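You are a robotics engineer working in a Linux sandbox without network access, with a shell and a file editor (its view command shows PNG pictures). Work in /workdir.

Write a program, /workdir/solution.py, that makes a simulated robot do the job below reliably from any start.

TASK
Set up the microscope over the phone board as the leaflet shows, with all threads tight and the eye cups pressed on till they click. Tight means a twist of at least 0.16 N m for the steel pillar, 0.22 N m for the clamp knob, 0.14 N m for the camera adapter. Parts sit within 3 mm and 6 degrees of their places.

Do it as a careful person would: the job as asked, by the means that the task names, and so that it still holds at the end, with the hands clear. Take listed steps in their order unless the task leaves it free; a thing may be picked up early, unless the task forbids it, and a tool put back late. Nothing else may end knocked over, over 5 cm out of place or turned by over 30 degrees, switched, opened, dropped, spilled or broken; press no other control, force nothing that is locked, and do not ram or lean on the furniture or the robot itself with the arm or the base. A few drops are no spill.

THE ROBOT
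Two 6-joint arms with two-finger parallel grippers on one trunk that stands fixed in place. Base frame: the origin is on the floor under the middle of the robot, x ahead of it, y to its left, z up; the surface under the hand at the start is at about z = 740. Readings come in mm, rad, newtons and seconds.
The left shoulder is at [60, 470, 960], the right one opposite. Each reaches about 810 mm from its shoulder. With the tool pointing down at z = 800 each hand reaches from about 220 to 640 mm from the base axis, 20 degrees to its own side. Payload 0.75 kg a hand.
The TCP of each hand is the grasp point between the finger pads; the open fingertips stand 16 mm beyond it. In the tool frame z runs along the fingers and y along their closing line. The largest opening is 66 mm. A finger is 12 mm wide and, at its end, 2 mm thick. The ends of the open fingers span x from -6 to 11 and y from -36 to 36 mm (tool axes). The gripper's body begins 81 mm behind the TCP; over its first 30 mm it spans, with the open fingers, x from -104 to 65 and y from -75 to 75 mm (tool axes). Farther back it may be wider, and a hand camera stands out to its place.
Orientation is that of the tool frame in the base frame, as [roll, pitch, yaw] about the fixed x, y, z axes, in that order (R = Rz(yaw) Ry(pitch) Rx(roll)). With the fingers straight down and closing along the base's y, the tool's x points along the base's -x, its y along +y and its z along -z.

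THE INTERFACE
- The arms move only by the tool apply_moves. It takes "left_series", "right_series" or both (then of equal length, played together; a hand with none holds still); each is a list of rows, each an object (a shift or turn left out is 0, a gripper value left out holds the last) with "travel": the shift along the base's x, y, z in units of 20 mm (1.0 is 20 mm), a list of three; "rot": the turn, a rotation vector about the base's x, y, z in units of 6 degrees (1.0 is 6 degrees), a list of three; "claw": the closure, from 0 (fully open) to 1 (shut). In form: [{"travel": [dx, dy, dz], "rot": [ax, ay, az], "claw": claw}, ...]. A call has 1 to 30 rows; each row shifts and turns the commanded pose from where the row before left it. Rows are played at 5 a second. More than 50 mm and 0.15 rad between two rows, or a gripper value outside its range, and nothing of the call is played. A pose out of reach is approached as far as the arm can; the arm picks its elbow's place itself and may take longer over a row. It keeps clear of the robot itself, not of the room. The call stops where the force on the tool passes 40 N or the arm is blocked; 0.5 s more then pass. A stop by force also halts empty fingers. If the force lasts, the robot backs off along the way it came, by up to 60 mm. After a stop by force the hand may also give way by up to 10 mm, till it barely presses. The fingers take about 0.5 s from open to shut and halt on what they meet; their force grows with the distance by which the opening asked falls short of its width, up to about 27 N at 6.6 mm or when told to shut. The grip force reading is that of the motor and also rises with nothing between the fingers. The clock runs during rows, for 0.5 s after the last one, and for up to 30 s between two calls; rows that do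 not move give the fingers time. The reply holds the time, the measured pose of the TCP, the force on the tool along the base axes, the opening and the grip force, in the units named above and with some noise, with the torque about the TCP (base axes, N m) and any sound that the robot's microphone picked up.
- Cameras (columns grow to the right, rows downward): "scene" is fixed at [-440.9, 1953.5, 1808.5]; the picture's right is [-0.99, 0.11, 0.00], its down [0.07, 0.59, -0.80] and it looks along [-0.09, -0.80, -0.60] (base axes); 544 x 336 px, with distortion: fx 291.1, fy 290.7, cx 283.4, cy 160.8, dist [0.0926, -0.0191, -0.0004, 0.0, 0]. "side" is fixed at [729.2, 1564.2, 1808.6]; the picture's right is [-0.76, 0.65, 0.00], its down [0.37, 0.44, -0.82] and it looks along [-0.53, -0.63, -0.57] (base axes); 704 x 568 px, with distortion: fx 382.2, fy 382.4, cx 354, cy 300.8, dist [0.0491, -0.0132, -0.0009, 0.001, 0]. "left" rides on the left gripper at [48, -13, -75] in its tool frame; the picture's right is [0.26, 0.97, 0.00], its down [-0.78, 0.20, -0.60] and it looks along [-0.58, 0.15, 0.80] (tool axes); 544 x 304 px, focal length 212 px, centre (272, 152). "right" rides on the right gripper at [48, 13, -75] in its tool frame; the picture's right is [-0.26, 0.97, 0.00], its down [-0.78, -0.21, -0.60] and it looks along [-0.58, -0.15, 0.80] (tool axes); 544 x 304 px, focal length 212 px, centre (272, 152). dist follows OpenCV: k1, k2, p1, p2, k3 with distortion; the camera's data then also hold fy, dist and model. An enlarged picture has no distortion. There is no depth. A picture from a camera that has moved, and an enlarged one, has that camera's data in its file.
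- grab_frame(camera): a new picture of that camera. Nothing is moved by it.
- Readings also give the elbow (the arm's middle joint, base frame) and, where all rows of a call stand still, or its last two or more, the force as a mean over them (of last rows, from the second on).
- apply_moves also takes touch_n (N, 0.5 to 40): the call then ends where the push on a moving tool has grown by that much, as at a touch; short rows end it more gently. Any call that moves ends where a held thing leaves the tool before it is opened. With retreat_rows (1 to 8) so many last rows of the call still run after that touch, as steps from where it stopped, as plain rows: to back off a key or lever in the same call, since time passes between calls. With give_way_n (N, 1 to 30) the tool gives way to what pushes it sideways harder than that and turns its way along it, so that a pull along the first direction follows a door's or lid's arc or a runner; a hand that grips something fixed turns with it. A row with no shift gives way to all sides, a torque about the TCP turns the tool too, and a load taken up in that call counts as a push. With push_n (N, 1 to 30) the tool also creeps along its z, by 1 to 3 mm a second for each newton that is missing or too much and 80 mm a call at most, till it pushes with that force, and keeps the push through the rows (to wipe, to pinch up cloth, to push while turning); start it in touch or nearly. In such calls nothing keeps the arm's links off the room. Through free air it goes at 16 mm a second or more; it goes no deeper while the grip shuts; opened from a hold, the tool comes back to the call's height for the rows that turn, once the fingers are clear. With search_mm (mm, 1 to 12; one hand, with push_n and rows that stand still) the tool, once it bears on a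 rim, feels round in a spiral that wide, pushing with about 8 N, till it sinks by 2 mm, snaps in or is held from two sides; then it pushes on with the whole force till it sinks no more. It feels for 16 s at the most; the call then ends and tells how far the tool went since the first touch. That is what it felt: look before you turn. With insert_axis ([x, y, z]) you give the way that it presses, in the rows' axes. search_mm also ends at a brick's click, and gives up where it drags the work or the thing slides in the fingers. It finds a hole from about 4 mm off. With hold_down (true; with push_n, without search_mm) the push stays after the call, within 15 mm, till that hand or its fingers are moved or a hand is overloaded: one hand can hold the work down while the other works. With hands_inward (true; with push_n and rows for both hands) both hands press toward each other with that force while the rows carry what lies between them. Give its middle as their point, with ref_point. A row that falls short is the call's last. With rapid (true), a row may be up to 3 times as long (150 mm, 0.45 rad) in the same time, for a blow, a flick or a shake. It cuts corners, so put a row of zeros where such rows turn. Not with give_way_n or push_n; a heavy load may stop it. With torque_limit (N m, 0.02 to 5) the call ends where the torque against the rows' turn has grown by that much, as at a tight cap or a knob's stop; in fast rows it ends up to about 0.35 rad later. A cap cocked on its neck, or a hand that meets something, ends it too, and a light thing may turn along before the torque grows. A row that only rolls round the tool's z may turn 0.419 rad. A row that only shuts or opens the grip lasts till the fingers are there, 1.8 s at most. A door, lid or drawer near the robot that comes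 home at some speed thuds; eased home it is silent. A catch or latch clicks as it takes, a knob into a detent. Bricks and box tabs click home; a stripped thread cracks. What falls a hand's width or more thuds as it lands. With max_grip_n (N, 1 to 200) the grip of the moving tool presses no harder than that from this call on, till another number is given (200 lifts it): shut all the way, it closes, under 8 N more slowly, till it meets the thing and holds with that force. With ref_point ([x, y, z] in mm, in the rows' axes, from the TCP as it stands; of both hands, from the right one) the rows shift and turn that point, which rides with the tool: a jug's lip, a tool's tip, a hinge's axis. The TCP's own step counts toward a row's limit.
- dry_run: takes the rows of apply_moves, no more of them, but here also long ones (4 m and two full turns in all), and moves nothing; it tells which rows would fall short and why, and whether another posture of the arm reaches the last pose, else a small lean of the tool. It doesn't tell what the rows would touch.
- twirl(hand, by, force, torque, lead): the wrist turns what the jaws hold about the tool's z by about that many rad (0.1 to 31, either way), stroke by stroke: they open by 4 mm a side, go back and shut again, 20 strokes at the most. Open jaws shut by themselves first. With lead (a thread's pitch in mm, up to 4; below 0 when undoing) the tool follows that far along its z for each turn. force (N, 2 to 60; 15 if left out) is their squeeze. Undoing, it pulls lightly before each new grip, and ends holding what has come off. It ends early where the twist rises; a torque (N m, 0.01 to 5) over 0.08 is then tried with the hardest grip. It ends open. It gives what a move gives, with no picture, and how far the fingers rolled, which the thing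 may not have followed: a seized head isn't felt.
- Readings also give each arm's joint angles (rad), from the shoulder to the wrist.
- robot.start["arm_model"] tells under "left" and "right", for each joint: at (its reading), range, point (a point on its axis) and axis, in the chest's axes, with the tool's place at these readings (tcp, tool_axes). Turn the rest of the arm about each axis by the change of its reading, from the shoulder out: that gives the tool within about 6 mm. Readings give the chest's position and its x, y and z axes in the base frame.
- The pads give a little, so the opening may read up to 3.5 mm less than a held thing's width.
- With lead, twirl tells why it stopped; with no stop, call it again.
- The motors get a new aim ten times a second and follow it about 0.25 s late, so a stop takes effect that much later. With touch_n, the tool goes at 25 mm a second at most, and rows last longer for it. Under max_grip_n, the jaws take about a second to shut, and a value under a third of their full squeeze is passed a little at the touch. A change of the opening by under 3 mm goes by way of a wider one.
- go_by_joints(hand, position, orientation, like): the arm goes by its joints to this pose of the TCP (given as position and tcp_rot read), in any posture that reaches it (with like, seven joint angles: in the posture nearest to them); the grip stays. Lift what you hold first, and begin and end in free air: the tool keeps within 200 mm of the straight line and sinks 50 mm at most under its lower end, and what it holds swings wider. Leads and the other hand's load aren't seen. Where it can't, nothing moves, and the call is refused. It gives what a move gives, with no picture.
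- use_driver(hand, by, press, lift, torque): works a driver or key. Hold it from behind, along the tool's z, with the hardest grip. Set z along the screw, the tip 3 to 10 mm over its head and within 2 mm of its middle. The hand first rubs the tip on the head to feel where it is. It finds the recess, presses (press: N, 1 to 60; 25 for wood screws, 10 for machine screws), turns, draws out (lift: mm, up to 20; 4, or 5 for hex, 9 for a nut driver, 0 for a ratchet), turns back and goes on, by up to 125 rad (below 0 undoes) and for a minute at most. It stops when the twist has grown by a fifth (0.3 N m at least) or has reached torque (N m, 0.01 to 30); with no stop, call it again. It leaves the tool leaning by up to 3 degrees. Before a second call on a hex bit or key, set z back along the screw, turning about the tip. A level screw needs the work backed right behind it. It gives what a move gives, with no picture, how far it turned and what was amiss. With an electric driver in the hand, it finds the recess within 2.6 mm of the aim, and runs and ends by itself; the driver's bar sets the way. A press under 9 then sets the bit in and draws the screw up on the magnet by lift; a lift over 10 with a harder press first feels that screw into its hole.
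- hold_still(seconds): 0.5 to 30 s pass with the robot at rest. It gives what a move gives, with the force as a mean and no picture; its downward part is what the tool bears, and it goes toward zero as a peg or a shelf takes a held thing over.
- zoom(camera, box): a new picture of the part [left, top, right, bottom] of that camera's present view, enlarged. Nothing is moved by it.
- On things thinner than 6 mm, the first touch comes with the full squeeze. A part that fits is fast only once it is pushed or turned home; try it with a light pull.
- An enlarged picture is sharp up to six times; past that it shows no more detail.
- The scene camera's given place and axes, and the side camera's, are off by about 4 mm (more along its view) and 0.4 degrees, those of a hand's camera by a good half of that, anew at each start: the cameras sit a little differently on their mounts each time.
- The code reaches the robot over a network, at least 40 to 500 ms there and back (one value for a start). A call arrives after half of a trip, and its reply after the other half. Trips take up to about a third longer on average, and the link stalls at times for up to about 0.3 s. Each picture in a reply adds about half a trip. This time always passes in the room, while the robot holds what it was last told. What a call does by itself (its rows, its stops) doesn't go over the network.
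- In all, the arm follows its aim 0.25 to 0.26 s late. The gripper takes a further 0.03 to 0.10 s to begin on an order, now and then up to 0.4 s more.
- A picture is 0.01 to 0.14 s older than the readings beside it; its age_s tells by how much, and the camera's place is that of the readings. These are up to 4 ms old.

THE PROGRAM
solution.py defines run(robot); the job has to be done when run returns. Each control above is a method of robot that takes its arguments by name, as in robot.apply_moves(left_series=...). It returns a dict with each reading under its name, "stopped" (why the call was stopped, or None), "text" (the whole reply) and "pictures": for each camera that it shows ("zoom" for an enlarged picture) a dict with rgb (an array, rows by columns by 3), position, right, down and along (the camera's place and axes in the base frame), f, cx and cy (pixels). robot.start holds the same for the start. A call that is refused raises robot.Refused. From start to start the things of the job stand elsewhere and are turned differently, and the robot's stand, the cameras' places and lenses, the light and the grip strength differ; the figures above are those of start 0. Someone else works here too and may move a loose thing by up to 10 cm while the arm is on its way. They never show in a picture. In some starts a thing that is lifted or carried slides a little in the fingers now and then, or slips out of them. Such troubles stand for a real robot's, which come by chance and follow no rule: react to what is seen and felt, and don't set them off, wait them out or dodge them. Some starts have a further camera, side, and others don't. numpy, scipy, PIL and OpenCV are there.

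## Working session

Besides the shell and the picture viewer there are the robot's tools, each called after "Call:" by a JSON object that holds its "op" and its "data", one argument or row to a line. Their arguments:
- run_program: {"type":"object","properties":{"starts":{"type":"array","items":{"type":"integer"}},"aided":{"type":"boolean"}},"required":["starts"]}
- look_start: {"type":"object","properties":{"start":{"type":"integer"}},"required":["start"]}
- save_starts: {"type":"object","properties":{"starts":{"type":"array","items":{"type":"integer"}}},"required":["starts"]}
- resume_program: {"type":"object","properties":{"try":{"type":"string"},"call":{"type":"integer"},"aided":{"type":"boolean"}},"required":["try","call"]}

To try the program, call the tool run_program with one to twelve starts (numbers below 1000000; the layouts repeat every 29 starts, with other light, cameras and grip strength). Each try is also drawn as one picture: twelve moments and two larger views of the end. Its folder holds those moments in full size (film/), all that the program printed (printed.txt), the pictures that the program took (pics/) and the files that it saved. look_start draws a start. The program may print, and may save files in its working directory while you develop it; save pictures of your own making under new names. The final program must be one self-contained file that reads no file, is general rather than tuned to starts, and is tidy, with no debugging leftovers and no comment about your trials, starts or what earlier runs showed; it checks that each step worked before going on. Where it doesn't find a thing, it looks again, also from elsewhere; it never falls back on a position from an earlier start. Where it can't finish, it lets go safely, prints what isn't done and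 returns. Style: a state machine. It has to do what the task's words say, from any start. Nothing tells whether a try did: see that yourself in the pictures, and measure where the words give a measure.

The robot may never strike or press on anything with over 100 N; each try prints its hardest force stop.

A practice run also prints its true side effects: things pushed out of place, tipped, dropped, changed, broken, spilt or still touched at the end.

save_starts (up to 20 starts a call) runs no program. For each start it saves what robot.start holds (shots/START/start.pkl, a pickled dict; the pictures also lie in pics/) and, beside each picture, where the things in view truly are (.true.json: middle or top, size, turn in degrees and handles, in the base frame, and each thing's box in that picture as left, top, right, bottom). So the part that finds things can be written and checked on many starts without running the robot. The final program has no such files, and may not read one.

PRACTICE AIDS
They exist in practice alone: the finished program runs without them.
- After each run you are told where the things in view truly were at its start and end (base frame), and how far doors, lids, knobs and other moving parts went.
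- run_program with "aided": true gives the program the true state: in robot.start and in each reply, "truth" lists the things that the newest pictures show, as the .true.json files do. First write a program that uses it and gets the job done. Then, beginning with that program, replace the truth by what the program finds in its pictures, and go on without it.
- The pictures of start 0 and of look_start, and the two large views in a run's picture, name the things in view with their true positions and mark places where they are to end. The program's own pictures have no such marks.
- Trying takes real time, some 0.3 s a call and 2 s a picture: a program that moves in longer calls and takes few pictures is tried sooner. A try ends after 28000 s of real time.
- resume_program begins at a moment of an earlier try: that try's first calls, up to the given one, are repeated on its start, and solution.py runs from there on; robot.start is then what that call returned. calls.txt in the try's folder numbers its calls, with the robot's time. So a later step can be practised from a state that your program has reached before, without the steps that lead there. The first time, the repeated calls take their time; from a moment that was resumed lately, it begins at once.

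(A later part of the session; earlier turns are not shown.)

```bash
cd /workdir && cat src/10_geometry.py src/20_shape.py src/25_parts.py
```

```text
import functools
import itertools

import cv2
import numpy as np
from scipy.linalg import block_diag
from scipy.spatial import ConvexHull
from scipy.spatial.transform import Rotation

# --------------------------------------------------------------------------
# Poses (4 x 4, mm) and small pose changes (shift, rotation vector)
# --------------------------------------------------------------------------

DEG = np.pi / 180
EYE = np.eye(4)
UP = np.array([0.0, 0.0, 1.0])
TABLE = 740.0


def unit(v):
    v = np.asarray(v, float)
    return v / np.maximum(np.linalg.norm(v, axis=-1, keepdims=True), 1e-12)


def norm(v):
    return float(np.linalg.norm(v))


def wrap(angle):
    return (angle + np.pi) % (2 * np.pi) - np.pi


def rotation(vector):
    return cv2.Rodrigues(np.asarray(vector, float))[0]


def rotvec(R):
    return Rotation.from_matrix(R).as_rotvec()


def pose(R=None, p=(0, 0, 0)):
    T = np.eye(4)
    if R is not None:
        T[:3, :3] = R
    T[:3, 3] = p
    return T


def shift(x, y, z):
    return pose(p=(x, y, z))


def turn_x(a):
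    c, s = np.cos(a), np.sin(a)
    return np.array([[1, 0, 0, 0], [0, c, -s, 0], [0, s, c, 0], [0, 0, 0, 1.0]])


def turn_y(a):
    c, s = np.cos(a), np.sin(a)
    return np.array([[c, 0, s, 0], [0, 1, 0, 0], [-s, 0, c, 0], [0, 0, 0, 1.0]])


def turn_z(a):
    c, s = np.cos(a), np.sin(a)
    return np.array([[c, -s, 0, 0], [s, c, 0, 0], [0, 0, 1, 0], [0, 0, 0, 1.0]])


def inv(T):
    return pose(T[:3, :3].T, -T[:3, :3].T @ T[:3, 3])


def apply(T, points):
    return np.asarray(points, float) @ T[:3, :3].T + T[:3, 3]


def nudge(delta):
    return pose(rotation(delta[3:]), delta[:3])


def nudges(deltas):
    T = np.tile(EYE, (len(deltas), 1, 1))
    T[:, :3, :3], T[:, :3, 3] = Rotation.from_rotvec(deltas[:, 3:]).as_matrix(), deltas[:, :3]
    return T


def offset(A, B):
    """The small change that takes A to B, in A's own axes."""
    D = inv(A) @ B
    return np.r_[D[:3, 3], rotvec(D[:3, :3])]


def adjoint(T):
    """Carries a small change from T's own axes to its parent's."""
    R, (x, y, z) = T[:3, :3], T[:3, 3]
    cross = np.array([[0, -z, y], [z, 0, -x], [-y, x, 0]])
    return np.block([[R, cross @ R], [np.zeros((3, 3)), R]])


def between(A, B, t):
    return pose(rotation(t * rotvec(B[:3, :3] @ A[:3, :3].T)) @ A[:3, :3],
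                A[:3, 3] + t * (B[:3, 3] - A[:3, 3]))


def angle_between(a, b):
    return float(np.arccos(np.clip(unit(a) @ unit(b), -1, 1)))


def heading(T):
    return float(np.arctan2(T[1, 0], T[0, 0]))


def spread(across, along, tilt, spin):
    """Covariance of a pose: mm across and along its z, degrees of tilt and spin."""
    return np.diag(np.array([across, across, along, tilt * DEG, tilt * DEG, spin * DEG]) ** 2)


# --------------------------------------------------------------------------
# Shapes: edges for the camera fits, solids for hiding and collision tests,
# and coloured surface points for telling the parts apart
# --------------------------------------------------------------------------

SHARP, ROUNDED, AXIS, HOLLOW = range(4)
BLACK, WHITE, METAL, RED, YELLOW, CYAN, BLUE, GREEN, GREY = range(9)


class Solid:
    """A convex body given by its planes, or a tube round its frame's z."""

    def __init__(self, frame, planes=None, corners=None, tube=None, skin=0.25):
        self.to_local, self.planes, self.tube, self.skin = inv(frame), planes, tube, skin
        if tube:
            radius, _, low, high = tube
            corners = [(radius, 0, low), (-radius, 0, high)]
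        corners = apply(frame, corners)
        self.middle = (corners.min(0) + corners.max(0)) / 2
        self.size = np.linalg.norm(corners - self.middle, axis=1).max()

    def distance(self, points):
        p = apply(self.to_local, points)
        if self.planes is not None:
            d = p @ self.planes[:, :3].T - self.planes[:, 3]
            if len(self.planes) == 6:
                return np.linalg.norm(np.maximum(d, 0), axis=-1) + np.minimum(d.max(-1), 0)
            return d.max(-1)
        radius, bore, low, high = self.tube
        r = np.hypot(p[..., 0], p[..., 1])
        a = np.maximum(r - radius, bore - r) if bore else r - radius
        b = np.maximum(low - p[..., 2], p[..., 2] - high)
        return np.hypot(np.maximum(a, 0), np.maximum(b, 0)) + np.minimum(np.maximum(a, b), 0)

    def hides(self, eye, points, margin):
        """Which lines of sight pass through this solid grown by the margin."""
        grow = margin - self.skin
        o = apply(self.to_local, eye)
        d = apply(self.to_local, points) - o
        if self.planes is not None:
            planes = self.planes
        else:
            planes = np.array([[0, 0, 1, self.tube[3]], [0, 0, -1, -self.tube[2]]], float)
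        rate = d @ planes[:, :3].T
        rate = np.where(np.abs(rate) < 1e-9, 1e-9, rate)
        t = (planes[:, 3] + grow - planes[:, :3] @ o) / rate
        first = np.maximum(np.where(rate < 0, t, 0).max(1), 0)
        last = np.minimum(np.where(rate > 0, t, 1).min(1), 1 - max(grow, 0) * 2 / np.linalg.norm(d, axis=1))
        if self.tube is None:
            return first < last
        a = np.maximum(d[:, 0] ** 2 + d[:, 1] ** 2, 1e-9)
        mid = -(d[:, :2] @ o[:2]) / a
        miss = o[:2] @ o[:2] - a * mid ** 2
        half = np.sqrt(np.maximum((self.tube[0] + grow) ** 2 - miss, 0) / a)
        first, last = np.maximum(first, mid - half), np.minimum(last, mid + half)
        if not self.tube[1]:
            return first < last
        half = np.sqrt(np.maximum((self.tube[1] - grow) ** 2 - miss, 0) / a)
        return (first < last) & ((first < mid - half) | (last > mid + half))


class Shape:
    def __init__(self, step=1.5):
        self.step, self.solids, self._edges, self._skin = step, [], [], []

    def edge(self, frame, points, tangent, n1, n2, radius, kind, weight):
        points = np.atleast_2d(points)
        if weight:
            ones = np.ones((len(points), 1))
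            vectors = [(v * ones) @ frame[:3, :3].T for v in (tangent, n1, n2)]
            self._edges.append(np.hstack([apply(frame, points), *vectors,
                                          np.reshape(radius, (-1, 1)) * ones, kind * ones, weight * ones]))

    def paint(self, frame, points, normal, colour, area):
        points = np.atleast_2d(points)
        ones = np.ones((len(points), 1))
        self._skin.append(np.hstack([apply(frame, points), (normal * ones) @ frame[:3, :3].T, colour * ones,
                                     area / len(points) * ones]))

    def stations(self, length, step=None, inset=0.0):
        count = max(1, int(round(length / (step or self.step) + 0.237)))
        return (inset + (np.arange(count) + 0.5) / count * (1 - 2 * inset))[:, None]

    def circle(self, radius, step=None):
        count = 4 * max(2, int(round(radius * 1.57 / (step or self.step) + 0.237)))
        a = (np.arange(count) + 0.5) * 2 * np.pi / count
        return np.c_[np.cos(a), np.sin(a), 0 * a]

    def line(self, frame, a, b, n1, n2, radius=0.0, kind=SHARP, weight=1.0):
        a, b = np.asarray(a, float), np.asarray(b, float)
        self.edge(frame, a + (b - a) * self.stations(norm(b - a), inset=0.04), unit(b - a),
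                  unit(n1), unit(n2), radius, kind, weight)

    def lathe(self, steps, frame=EYE, bore=0.0, floor=None, weight=1.0, foot=0.4):
        """A turned body from (radius, low, high, colour, low fillet, high fillet) steps."""
        steps = [tuple(s) + (0.0,) * (6 - len(s)) for s in steps]
        for i, (r, low, high, colour, *fillets) in enumerate(steps):
            below = steps[i - 1][0] if i else 0.0
            above = steps[i + 1][0] if i + 1 < len(steps) else 0.0
            for z, sign, other, f in ((low, -1, below, fillets[0]), (high, 1, above, fillets[1])):
                out = self.circle(r)
                along = np.cross(UP, out)
                if other < r:
                    w = weight * (foot if i == 0 and sign < 0 else 1)
                    self.edge(frame, out * (r - f) + UP * (z - sign * f), along, out, sign * UP, f,
                              ROUNDED if f else SHARP, w)
                    inner = max(other, bore)
                    rings = inner + self.stations(r - inner, 4.0)[:, 0] * (r - inner)
                    for ring in rings:
                        self.paint(frame, self.circle(ring, 4.0) * ring + UP * z, sign * UP, colour,
                                   2 * np.pi * ring * (r - inner) / len(rings))
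                elif other == r and sign > 0:
                    self.edge(frame, out * r + UP * z, along, out, out, 0, SHARP, weight)
                elif other > r and colour != steps[i + sign][3]:
                    self.edge(frame, out * r + UP * z, along, out, -sign * UP, 0, HOLLOW, weight * 0.5)
            if high - low - sum(fillets) > 1.4:
                self.line(frame, UP * (low + fillets[0]), UP * (high - fillets[1]), UP, UP, r, AXIS, weight)
            out, levels = self.circle(r, 4.0), low + self.stations(high - low, 4.0)[:, 0] * (high - low)
            for z in levels:
                band = 2 * np.pi * (high - low) / len(levels)
                self.paint(frame, out * r + UP * z, out, colour, band * r)
                if bore and z > max(steps[-1][2] - 1.5 * bore, -np.inf if floor is None else floor):
                    self.paint(frame, out * bore + UP * z, -out, colour, band * bore)
            skin = 0.25 + 0.3 * max(fillets)
            if bore and floor is not None and low < floor:
                self.solids.append(Solid(frame, tube=(r, 0, low, min(floor, high)), skin=skin))
                low = floor
            if low < high:
                self.solids.append(Solid(frame, tube=(r, bore, low, high), skin=skin))
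        if bore:
            out = self.circle(bore)
            along = np.cross(UP, out)
            self.edge(frame, out * bore + UP * steps[-1][2], along, -out, UP, 0, SHARP, weight)
            if floor is None:
                self.edge(frame, out * bore + UP * steps[0][1], along, -out, -UP, 0, SHARP, weight * foot)
        return self

    def mark(self, frame, radius, z, colour=None, weight=1.0):
        """A round patch of another colour on a flat face."""
        out = self.circle(radius)
        self.edge(frame, out * radius + UP * z, np.cross(UP, out), UP, UP, 0, SHARP, weight)
        if colour is not None:
            for rows in self._skin:
                local = apply(inv(frame), rows[:, :3])
                rows[(np.hypot(local[:, 0], local[:, 1]) < radius) & (abs(local[:, 2] - z) < 0.1), 6] = colour
        return self

    def box(self, low, high, colour, frame=EYE, corner=0.0, fillet=0.0, weight=1.0, foot=0.4, hidden=()):
        """A block whose upright edges are rounded by `corner`, the others by `fillet`."""
        low, high = np.array(low, float), np.array(high, float)
        middle, half = (low + high) / 2, (high - low) / 2
        frame = frame @ pose(p=middle)
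        corner = max(corner, fillet)
        kind = ROUNDED if fillet else SHARP
        planes = [np.r_[s * np.eye(3)[k], half[k]] for k in range(3) for s in (1, -1)]
        for side in range(4):
            T = frame @ turn_z(side * np.pi / 2)
            a, b, c = half[side % 2], half[1 - side % 2], half[2]
            for sign, w in ((1, weight), (-1, weight * foot)):
                z = sign * (c - fillet)
                if side not in hidden:
                    self.line(T, (a - fillet, corner - b, z), (a - fillet, b - corner, z), (1, 0, 0), sign * UP,
                              fillet, kind, w)
                if corner > 2.5:
                    out = self.circle(corner)
                    out = out[:len(out) // 4]
                    self.edge(T, out * (corner - fillet) + (a - corner, b - corner, z), np.cross(UP, out), out,
                              sign * UP, fillet, kind, w)
            if c - fillet > 1.6 and side not in hidden and (side + 1) % 4 not in hidden:
                self.line(T, (a - corner, b - corner, fillet - c), (a - corner, b - corner, c - fillet),
                          (1, 0, 0), (0, 1, 0), corner, ROUNDED if corner else SHARP, weight)
            if corner > 1:
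                n = turn_z((side + 0.5) * np.pi / 2)[:3, 0]
                planes.append(np.r_[n, (a + b - 2 * corner) * 0.7071 + corner * 0.93])
        gap = max(4.0, half.max() / 10)
        for k, sign in itertools.product(range(3), (1, -1)):
            axes = [[sign * half[k]] if j == k else (self.stations(2 * half[j], gap)[:, 0] * 2 - 1) * half[j]
                    for j in range(3)]
            self.paint(frame, list(itertools.product(*axes)), sign * np.eye(3)[k], colour,
                       4 * half.prod() / half[k])
        self.solids.append(Solid(frame, np.array(planes), [-half, half], skin=0.25 + 0.3 * fillet))
        return self

    def hull(self, corners, colour, frame=EYE, fillet=0.0, weight=0.0):
        """The convex body round some corners, grown by `fillet`."""
        corners = np.asarray(corners, float)
        equations = ConvexHull(corners).equations * (1, 1, 1, -1)
        planes = equations[np.sort(np.unique(equations.round(4) + 0.0, axis=0, return_index=True)[1])]
        touching = abs(planes[:, :3] @ corners.T - planes[:, 3:]) < 0.01
        for i, j in itertools.combinations(range(len(corners)), 2):
            faces = planes[touching[:, i] & touching[:, j], :3]
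            if weight and len(faces) == 2:
                self.line(frame, corners[i], corners[j], *faces, fillet, ROUNDED if fillet else SHARP, weight)
        for plane, face in zip(planes, touching):
            middle = corners[face].mean(0)
            points = np.vstack([middle, (2 * corners[face] + middle) / 3, (corners[face] + 2 * middle) / 3])
            area = ConvexHull(np.vstack([corners[face], corners[face] + plane[:3]])).volume
            self.paint(frame, points + fillet * plane[:3], plane[:3], colour, area)
        planes = np.vstack([planes, planes[:1]]) if len(planes) == 6 else planes
        self.solids.append(Solid(frame, planes + (0, 0, 0, fillet), corners, skin=0.25 + 0.5 * fillet))
        self.solids[-1].size += 2 * fillet
        return self

    def done(self):
        self.edges = np.vstack(self._edges) if self._edges else np.zeros((0, 15))
        skin = np.vstack(self._skin)
        lifted = skin[:, :3] + 0.4 * skin[:, 3:6]
        self.skin = skin[self.distance(lifted) > 0]
        areas = np.cumsum(self.skin[:, 7])
        self.patches = self.skin[np.searchsorted(areas, (np.arange(200) + 0.5) / 200 * areas[-1])]
        self.patches[:, 7] = areas[-1] / 200
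        self.low, self.high = skin[:, :3].min(0), skin[:, :3].max(0)
        self.middle = (self.low + self.high) / 2
        self.size = np.linalg.norm(skin[:, :3] - self.middle, axis=1).max() + 2
        return self

    def distance(self, points):
        return np.min([s.distance(points) for s in self.solids], axis=0)

    def hides(self, eye, points, margin=0.0):
        hidden = np.zeros(len(points), bool)
        rays = unit(points - eye)
        for s in self.solids:
            to = s.middle - eye
            near = ~hidden & (to @ to - (rays @ to) ** 2 < (s.size + margin) ** 2)
            if near.any():
                hidden[near] = s.hides(eye, points[near], margin)
        return hidden

    def outline(self, eye):
        """Points, tangents and weights of the edges that face an eye (all in the shape's axes),
        and the way that each leads out of the body's silhouette (zero on inner edges)."""
        axis = self.edges[self.edges[:, 13] == AXIS]
        flipped = axis * np.r_[1, 1, 1, -1, -1, -1, np.ones(9)]
        rows = np.vstack([self.edges, flipped])
        p, t, n1, n2, radius, kind = rows[:, :3], rows[:, 3:6], rows[:, 6:9], rows[:, 9:12], rows[:, 12], rows[:, 13]
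        view = p - eye
        flat = view - t * (view * t).sum(1, keepdims=True)
        reach = np.linalg.norm(flat, axis=1)
        side = unit(np.cross(t, flat))
        side *= np.where((kind != AXIS) & ((side * (n1 + n2)).sum(1) < 0), -1, 1)[:, None]
        sine = np.minimum(radius / np.maximum(reach, 1e-6), 0.99)[:, None]
        points = p + radius[:, None] * (side * np.sqrt(1 - sine ** 2) - unit(flat) * sine)
        view = unit(points - eye)
        f1, f2 = -(view * n1).sum(1), -(view * n2).sum(1)
        rim = (kind == AXIS) | ((f1 * f2 < 0) & (kind != HOLLOW))
        crease = (np.minimum(f1, f2) > 0.06) & ((kind == SHARP) | (kind == HOLLOW))
        keep = (rim | crease) & (reach > 0.25 * np.linalg.norm(p - eye, axis=1))
        return points[keep], t[keep], rows[keep, 14], (side * rim[:, None])[keep], np.flatnonzero(keep)


# --------------------------------------------------------------------------
# The kit. Each part's frame is at the foot of its axis, turned as the
# leaflet shows it built in, with the operator toward -x.
# --------------------------------------------------------------------------

PLATE, STAGE_X, STUD_X, SOCKET_Y = 18.0, -15.0, 75.0, 66.0
RING_X, PORT_X = -90.0, 12.4
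TUBES = [shift(-42.6, y, 119.4) @ turn_y(-35 * DEG) for y in (31.2, -31.2)]
LAMP_HEAD = shift(0, 0, 69.3) @ turn_y(125 * DEG)


def add_rims(shape, frame, x, y, width, height, length, colour, weight):
    for side in (frame, frame @ turn_z(np.pi)):
        shape.box((-x - width, y, 0), (x + width, y + width, height), colour, side, weight=weight, foot=1)
        for edge in (-x - width, x):
            shape.box((edge, y - length, 0), (edge + width, y, height), colour, side, weight=weight, foot=1,
                      hidden=(1,))


def add_socket(shape, frame, outer, inner, height, colour):
    shape.box((-outer, -outer, 0), (outer, outer, height), colour, frame, foot=1)
    shape.solids.pop()
    for side in range(4):
        T = frame @ turn_z(side * np.pi / 2)
        shape.hull(list(itertools.product((inner, outer), (-outer, outer), (0, height))), colour, T)


def base_shape():
    s = Shape(2.0).box((-107.5, -85, 0), (107.5, 85, PLATE), WHITE, corner=14, fillet=2, foot=0.2)
    add_rims(s, shift(STAGE_X, 0, PLATE), 28.7, 44.8, 3.0, 3.0, 22.6, BLACK, 0.6)
    for y in (SOCKET_Y, -SOCKET_Y):
        add_socket(s, shift(STAGE_X, y, PLATE), 9.1, 5.2, 16.0, BLACK)
    return s.lathe([(5, PLATE, PLATE + 11.7, METAL, 0, 1), (3.9, PLATE + 11.7, PLATE + 14.2, METAL)], shift(STUD_X, 0, 0), weight=0.5)


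def mat_shape():
    s = Shape().box((-28, -44, 0), (28, 44, 8), CYAN, corner=3.8, fillet=0.6, foot=0.6)
    add_rims(s, shift(0, 0, 8), 13.6, 29.6, 2.0, 1.2, 13, CYAN, 0.15)
    return s


def board_shape():
    s = Shape(1.2).box((-13, -29, 0), (13, 29, 3.2), GREEN, corner=1.5, foot=0.8)
    s.box((-11, 3.1, 3.2), (11, 25.3, 4.6), METAL, foot=1)
    return s.box((-6, -14, 3.2), (6, -2, 4.2), BLACK, weight=0.6)


def lamp_shape():
    s = Shape(1.0).box((-5, -5, 0), (5, 5, 19.3), METAL, fillet=0.2, foot=1)
    s.lathe([(6.9, 19.3, 67, BLACK)], foot=1).lathe([(10, -8.7, 17.4, BLACK, 4.5, 0.5)], LAMP_HEAD, foot=1)
    return s.mark(LAMP_HEAD, 8.5, 17.4, WHITE)


def arm_shape():
    s = Shape().lathe([(18, 0, 40, WHITE)], bore=10.2).lathe([(33.1, 0, 18, WHITE)], shift(RING_X, 0, 0), bore=25.1)
    s.box((-56, -16, 0), (-13, 16, 38), WHITE, fillet=2, weight=0.6)
    s.box((-64, -12, 0), (-55, 12, 17.9), WHITE, weight=0)
    for side in (1, -1):
        s.lathe([(15, 20, 34.7, BLACK, 1, 1)], shift(-37, 0, 20) @ turn_x(side * np.pi / 2), foot=1)
    return s


def head_shape():
    s = Shape().lathe([(24.8, 0, 44, BLACK, 2, 0), (29, 44, 52, WHITE)])
    s.hull([(x, side * y, z) for side in (1, -1) for x, y, z in (
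        (26.5, 24, 55), (26.5, 24, 92.4), (-10, 24, 92.4), (-10, 24, 55), (-19.6, 14, 55), (-19.6, 14, 92.4))],
        WHITE, fillet=3.6, weight=0.3)
    s.lathe([(12.9, 96, 110, BLACK), (5, 110, 115.7, METAL), (3.9, 115.7, 118.2, METAL)], shift(PORT_X, 0, 0))
    for tube in TUBES:
        s.lathe([(16, -59.5, -23.8, WHITE, 2, 0), (14.45, -23.8, 0, BLACK)], tube, bore=11.8, floor=-23)
    return s


def holder_shape():
    s = Shape(2.0).box((-20, -50, 0), (20, 50, 4), GREY, fillet=0.5)
    for y in (30, -30):
        add_socket(s, shift(0, y, 4), 9, 5.4, 14, GREY)
    return s


def leaflet_shape():
    return Shape(6.0).box((0, -210, 0), (4, 210, 297), WHITE, turn_y(27.5 * DEG), foot=1)


SHAPES = {name: shape.done() for name, shape in {
    "base": base_shape(),
    "stage mat": mat_shape(),
    "phone board": board_shape(),
    "spot lamp": lamp_shape(),
    "steel pillar": Shape().lathe([(20, 0, 8, METAL), (14, 8, 95.3, METAL), (9.95, 95.3, 159.3, METAL, 0, 1.3),
                                   (3.9, 159.3, 170.3, METAL), (3.1, 170.3, 173, METAL)]),
    "red collar": Shape(1.2).lathe([(18, 0, 25, RED)], bore=10.3),
    "focus arm": arm_shape(),
    "brass washer": Shape(1.2).lathe([(16, 0, 5, YELLOW)], bore=4.7),
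    "clamp knob": Shape(1.2).lathe([(9.8, 0, 10.2, BLACK), (19.8, 10.2, 22, BLACK, 1.3, 1.3)]),
    "microscope head": head_shape(),
    "camera adapter": Shape(1.2).lathe([(15, 0, 34, METAL)], bore=11.8, floor=14),
    "blue camera": Shape(1.2).lathe([(11.6, 0, 19, METAL, 2.5), (19, 19, 54, BLUE, 2, 2)]).mark(EYE, 14, 54, BLACK),
    "eyepiece": Shape(1.2).lathe([(11.6, 0, 21.5, METAL, 2.7), (15, 21.5, 35.7, BLACK, 1), (15, 35.7, 37.9, WHITE),
                                  (15, 37.9, 44, BLACK, 0, 0.5), (12.9, 44, 50, BLACK, 0, 1)]).mark(EYE, 9, 50, BLUE),
    "eye cup": Shape(1.2).lathe([(16.55, 0, 9, BLACK), (18, 9, 16, BLACK)], bore=13.25),
    "board rest": Shape(2.0).box((-30, -40, 0), (30, 40, 5.2), WHITE, corner=6, fillet=0.7).box(
        (-7, -20, 5.2), (7, 20, 12), BLACK, weight=0.5),
    "lamp holder": holder_shape(),
    "leaflet": leaflet_shape(),
}.items()}
PLAY = {"stage mat": spread(0.5, 0.2, 0.2, 0.8), "phone board": spread(0.8, 0.3, 0.3, 1.5),
        "spot lamp": spread(0.3, 0.3, 1, 1.5), "focus arm": spread(0.25, 0.3, 0.35, 1.5),
        "brass washer": spread(0.9, 0.3, 0.4, 0.01), "microscope head": spread(1.2, 0.4, 0.4, 1.5)}
WEIGHTS = {"steel pillar": 7.5, "focus arm": 2.0, "microscope head": 4.0, "blue camera": 0.8}


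# --------------------------------------------------------------------------
# The gripper, in the tool frame
# --------------------------------------------------------------------------

OPEN, TIP = 66.0, 16.0
FINGER_SECTIONS = [(TIP, -1.3, 8.6, 0, 1.3), (-16, -12.3, 14.9, 2.8, 15.9), (-42, -21, 21, 5.1, 24),
                   (-48, -21, 29, 6, 23), (-58, -21, 29.5, 7, 23), (-81, -21, 22, 8, 21)]


def finger_shape(side):
    """The +y or -y finger when shut, from its cross-sections (z, x from, x to, y from, y to).
    Only the three edges of its end that a camera sees against the table are kept."""
    s = Shape(1.0)
    for sections, weight in ((FINGER_SECTIONS[:2], 1), (FINGER_SECTIONS[1:3], 0), (FINGER_SECTIONS[2:], 0)):
        s.hull([(x, side * y, z) for z, *spans in sections for x in spans[:2] for y in spans[2:]], BLACK, weight=weight)
    edges = s.done().edges
    x, y, z = ((edges[:, 6:9] + edges[:, 9:12]) * (1, side, 1)).T
    s.edges = edges[(edges[:, 2] > -15.5) & (((y < -0.5) & ((z > 0.7) | (x < -0.5))) | ((y > 0.5) & (x > 0.5)))]
    return s


FINGERS = {side: finger_shape(side) for side in (1, -1)}


def finger_bodies(tool, opening):
    return [Body(shape, tool @ shift(0, side * opening / 2, 0), margin=1.0) for side, shape in FINGERS.items()]


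def finger_balls():
    """Balls (x, y, z, radius) that fill the +y finger when shut."""
    balls, sections = [], np.array(FINGER_SECTIONS[::-1])
    for z in (14.8, 11.5, 7, 1, -6, -14, -24, -36, -50, -68):
        low, high, inner, outer = (np.interp(z, sections[:, 0], column) for column in sections.T[1:])
        radius = (outer - inner) / 2 + 0.2
        count = max(2, int((high - low) / (2 * radius + 2) + 0.8))
        balls += [(x, inner + radius, z, radius) for x in np.linspace(low + 0.8 * radius, high - 0.8 * radius, count)]
    return np.array(balls)


FINGER_BALLS = finger_balls()
PALM_BALLS = np.array([(x, y, -96, 21) for x in (-10, 12) for y in np.linspace(-60, 60, 7)]
                      + [(0, 0, -125, 33), (0, 0, -160, 37), (-45, 0, -135, 25), (-80, 0, -122, 33)], float)
FOREARM_BALLS = np.array([(0, 0, z, 45) for z in np.linspace(0, 300, 7)])
```

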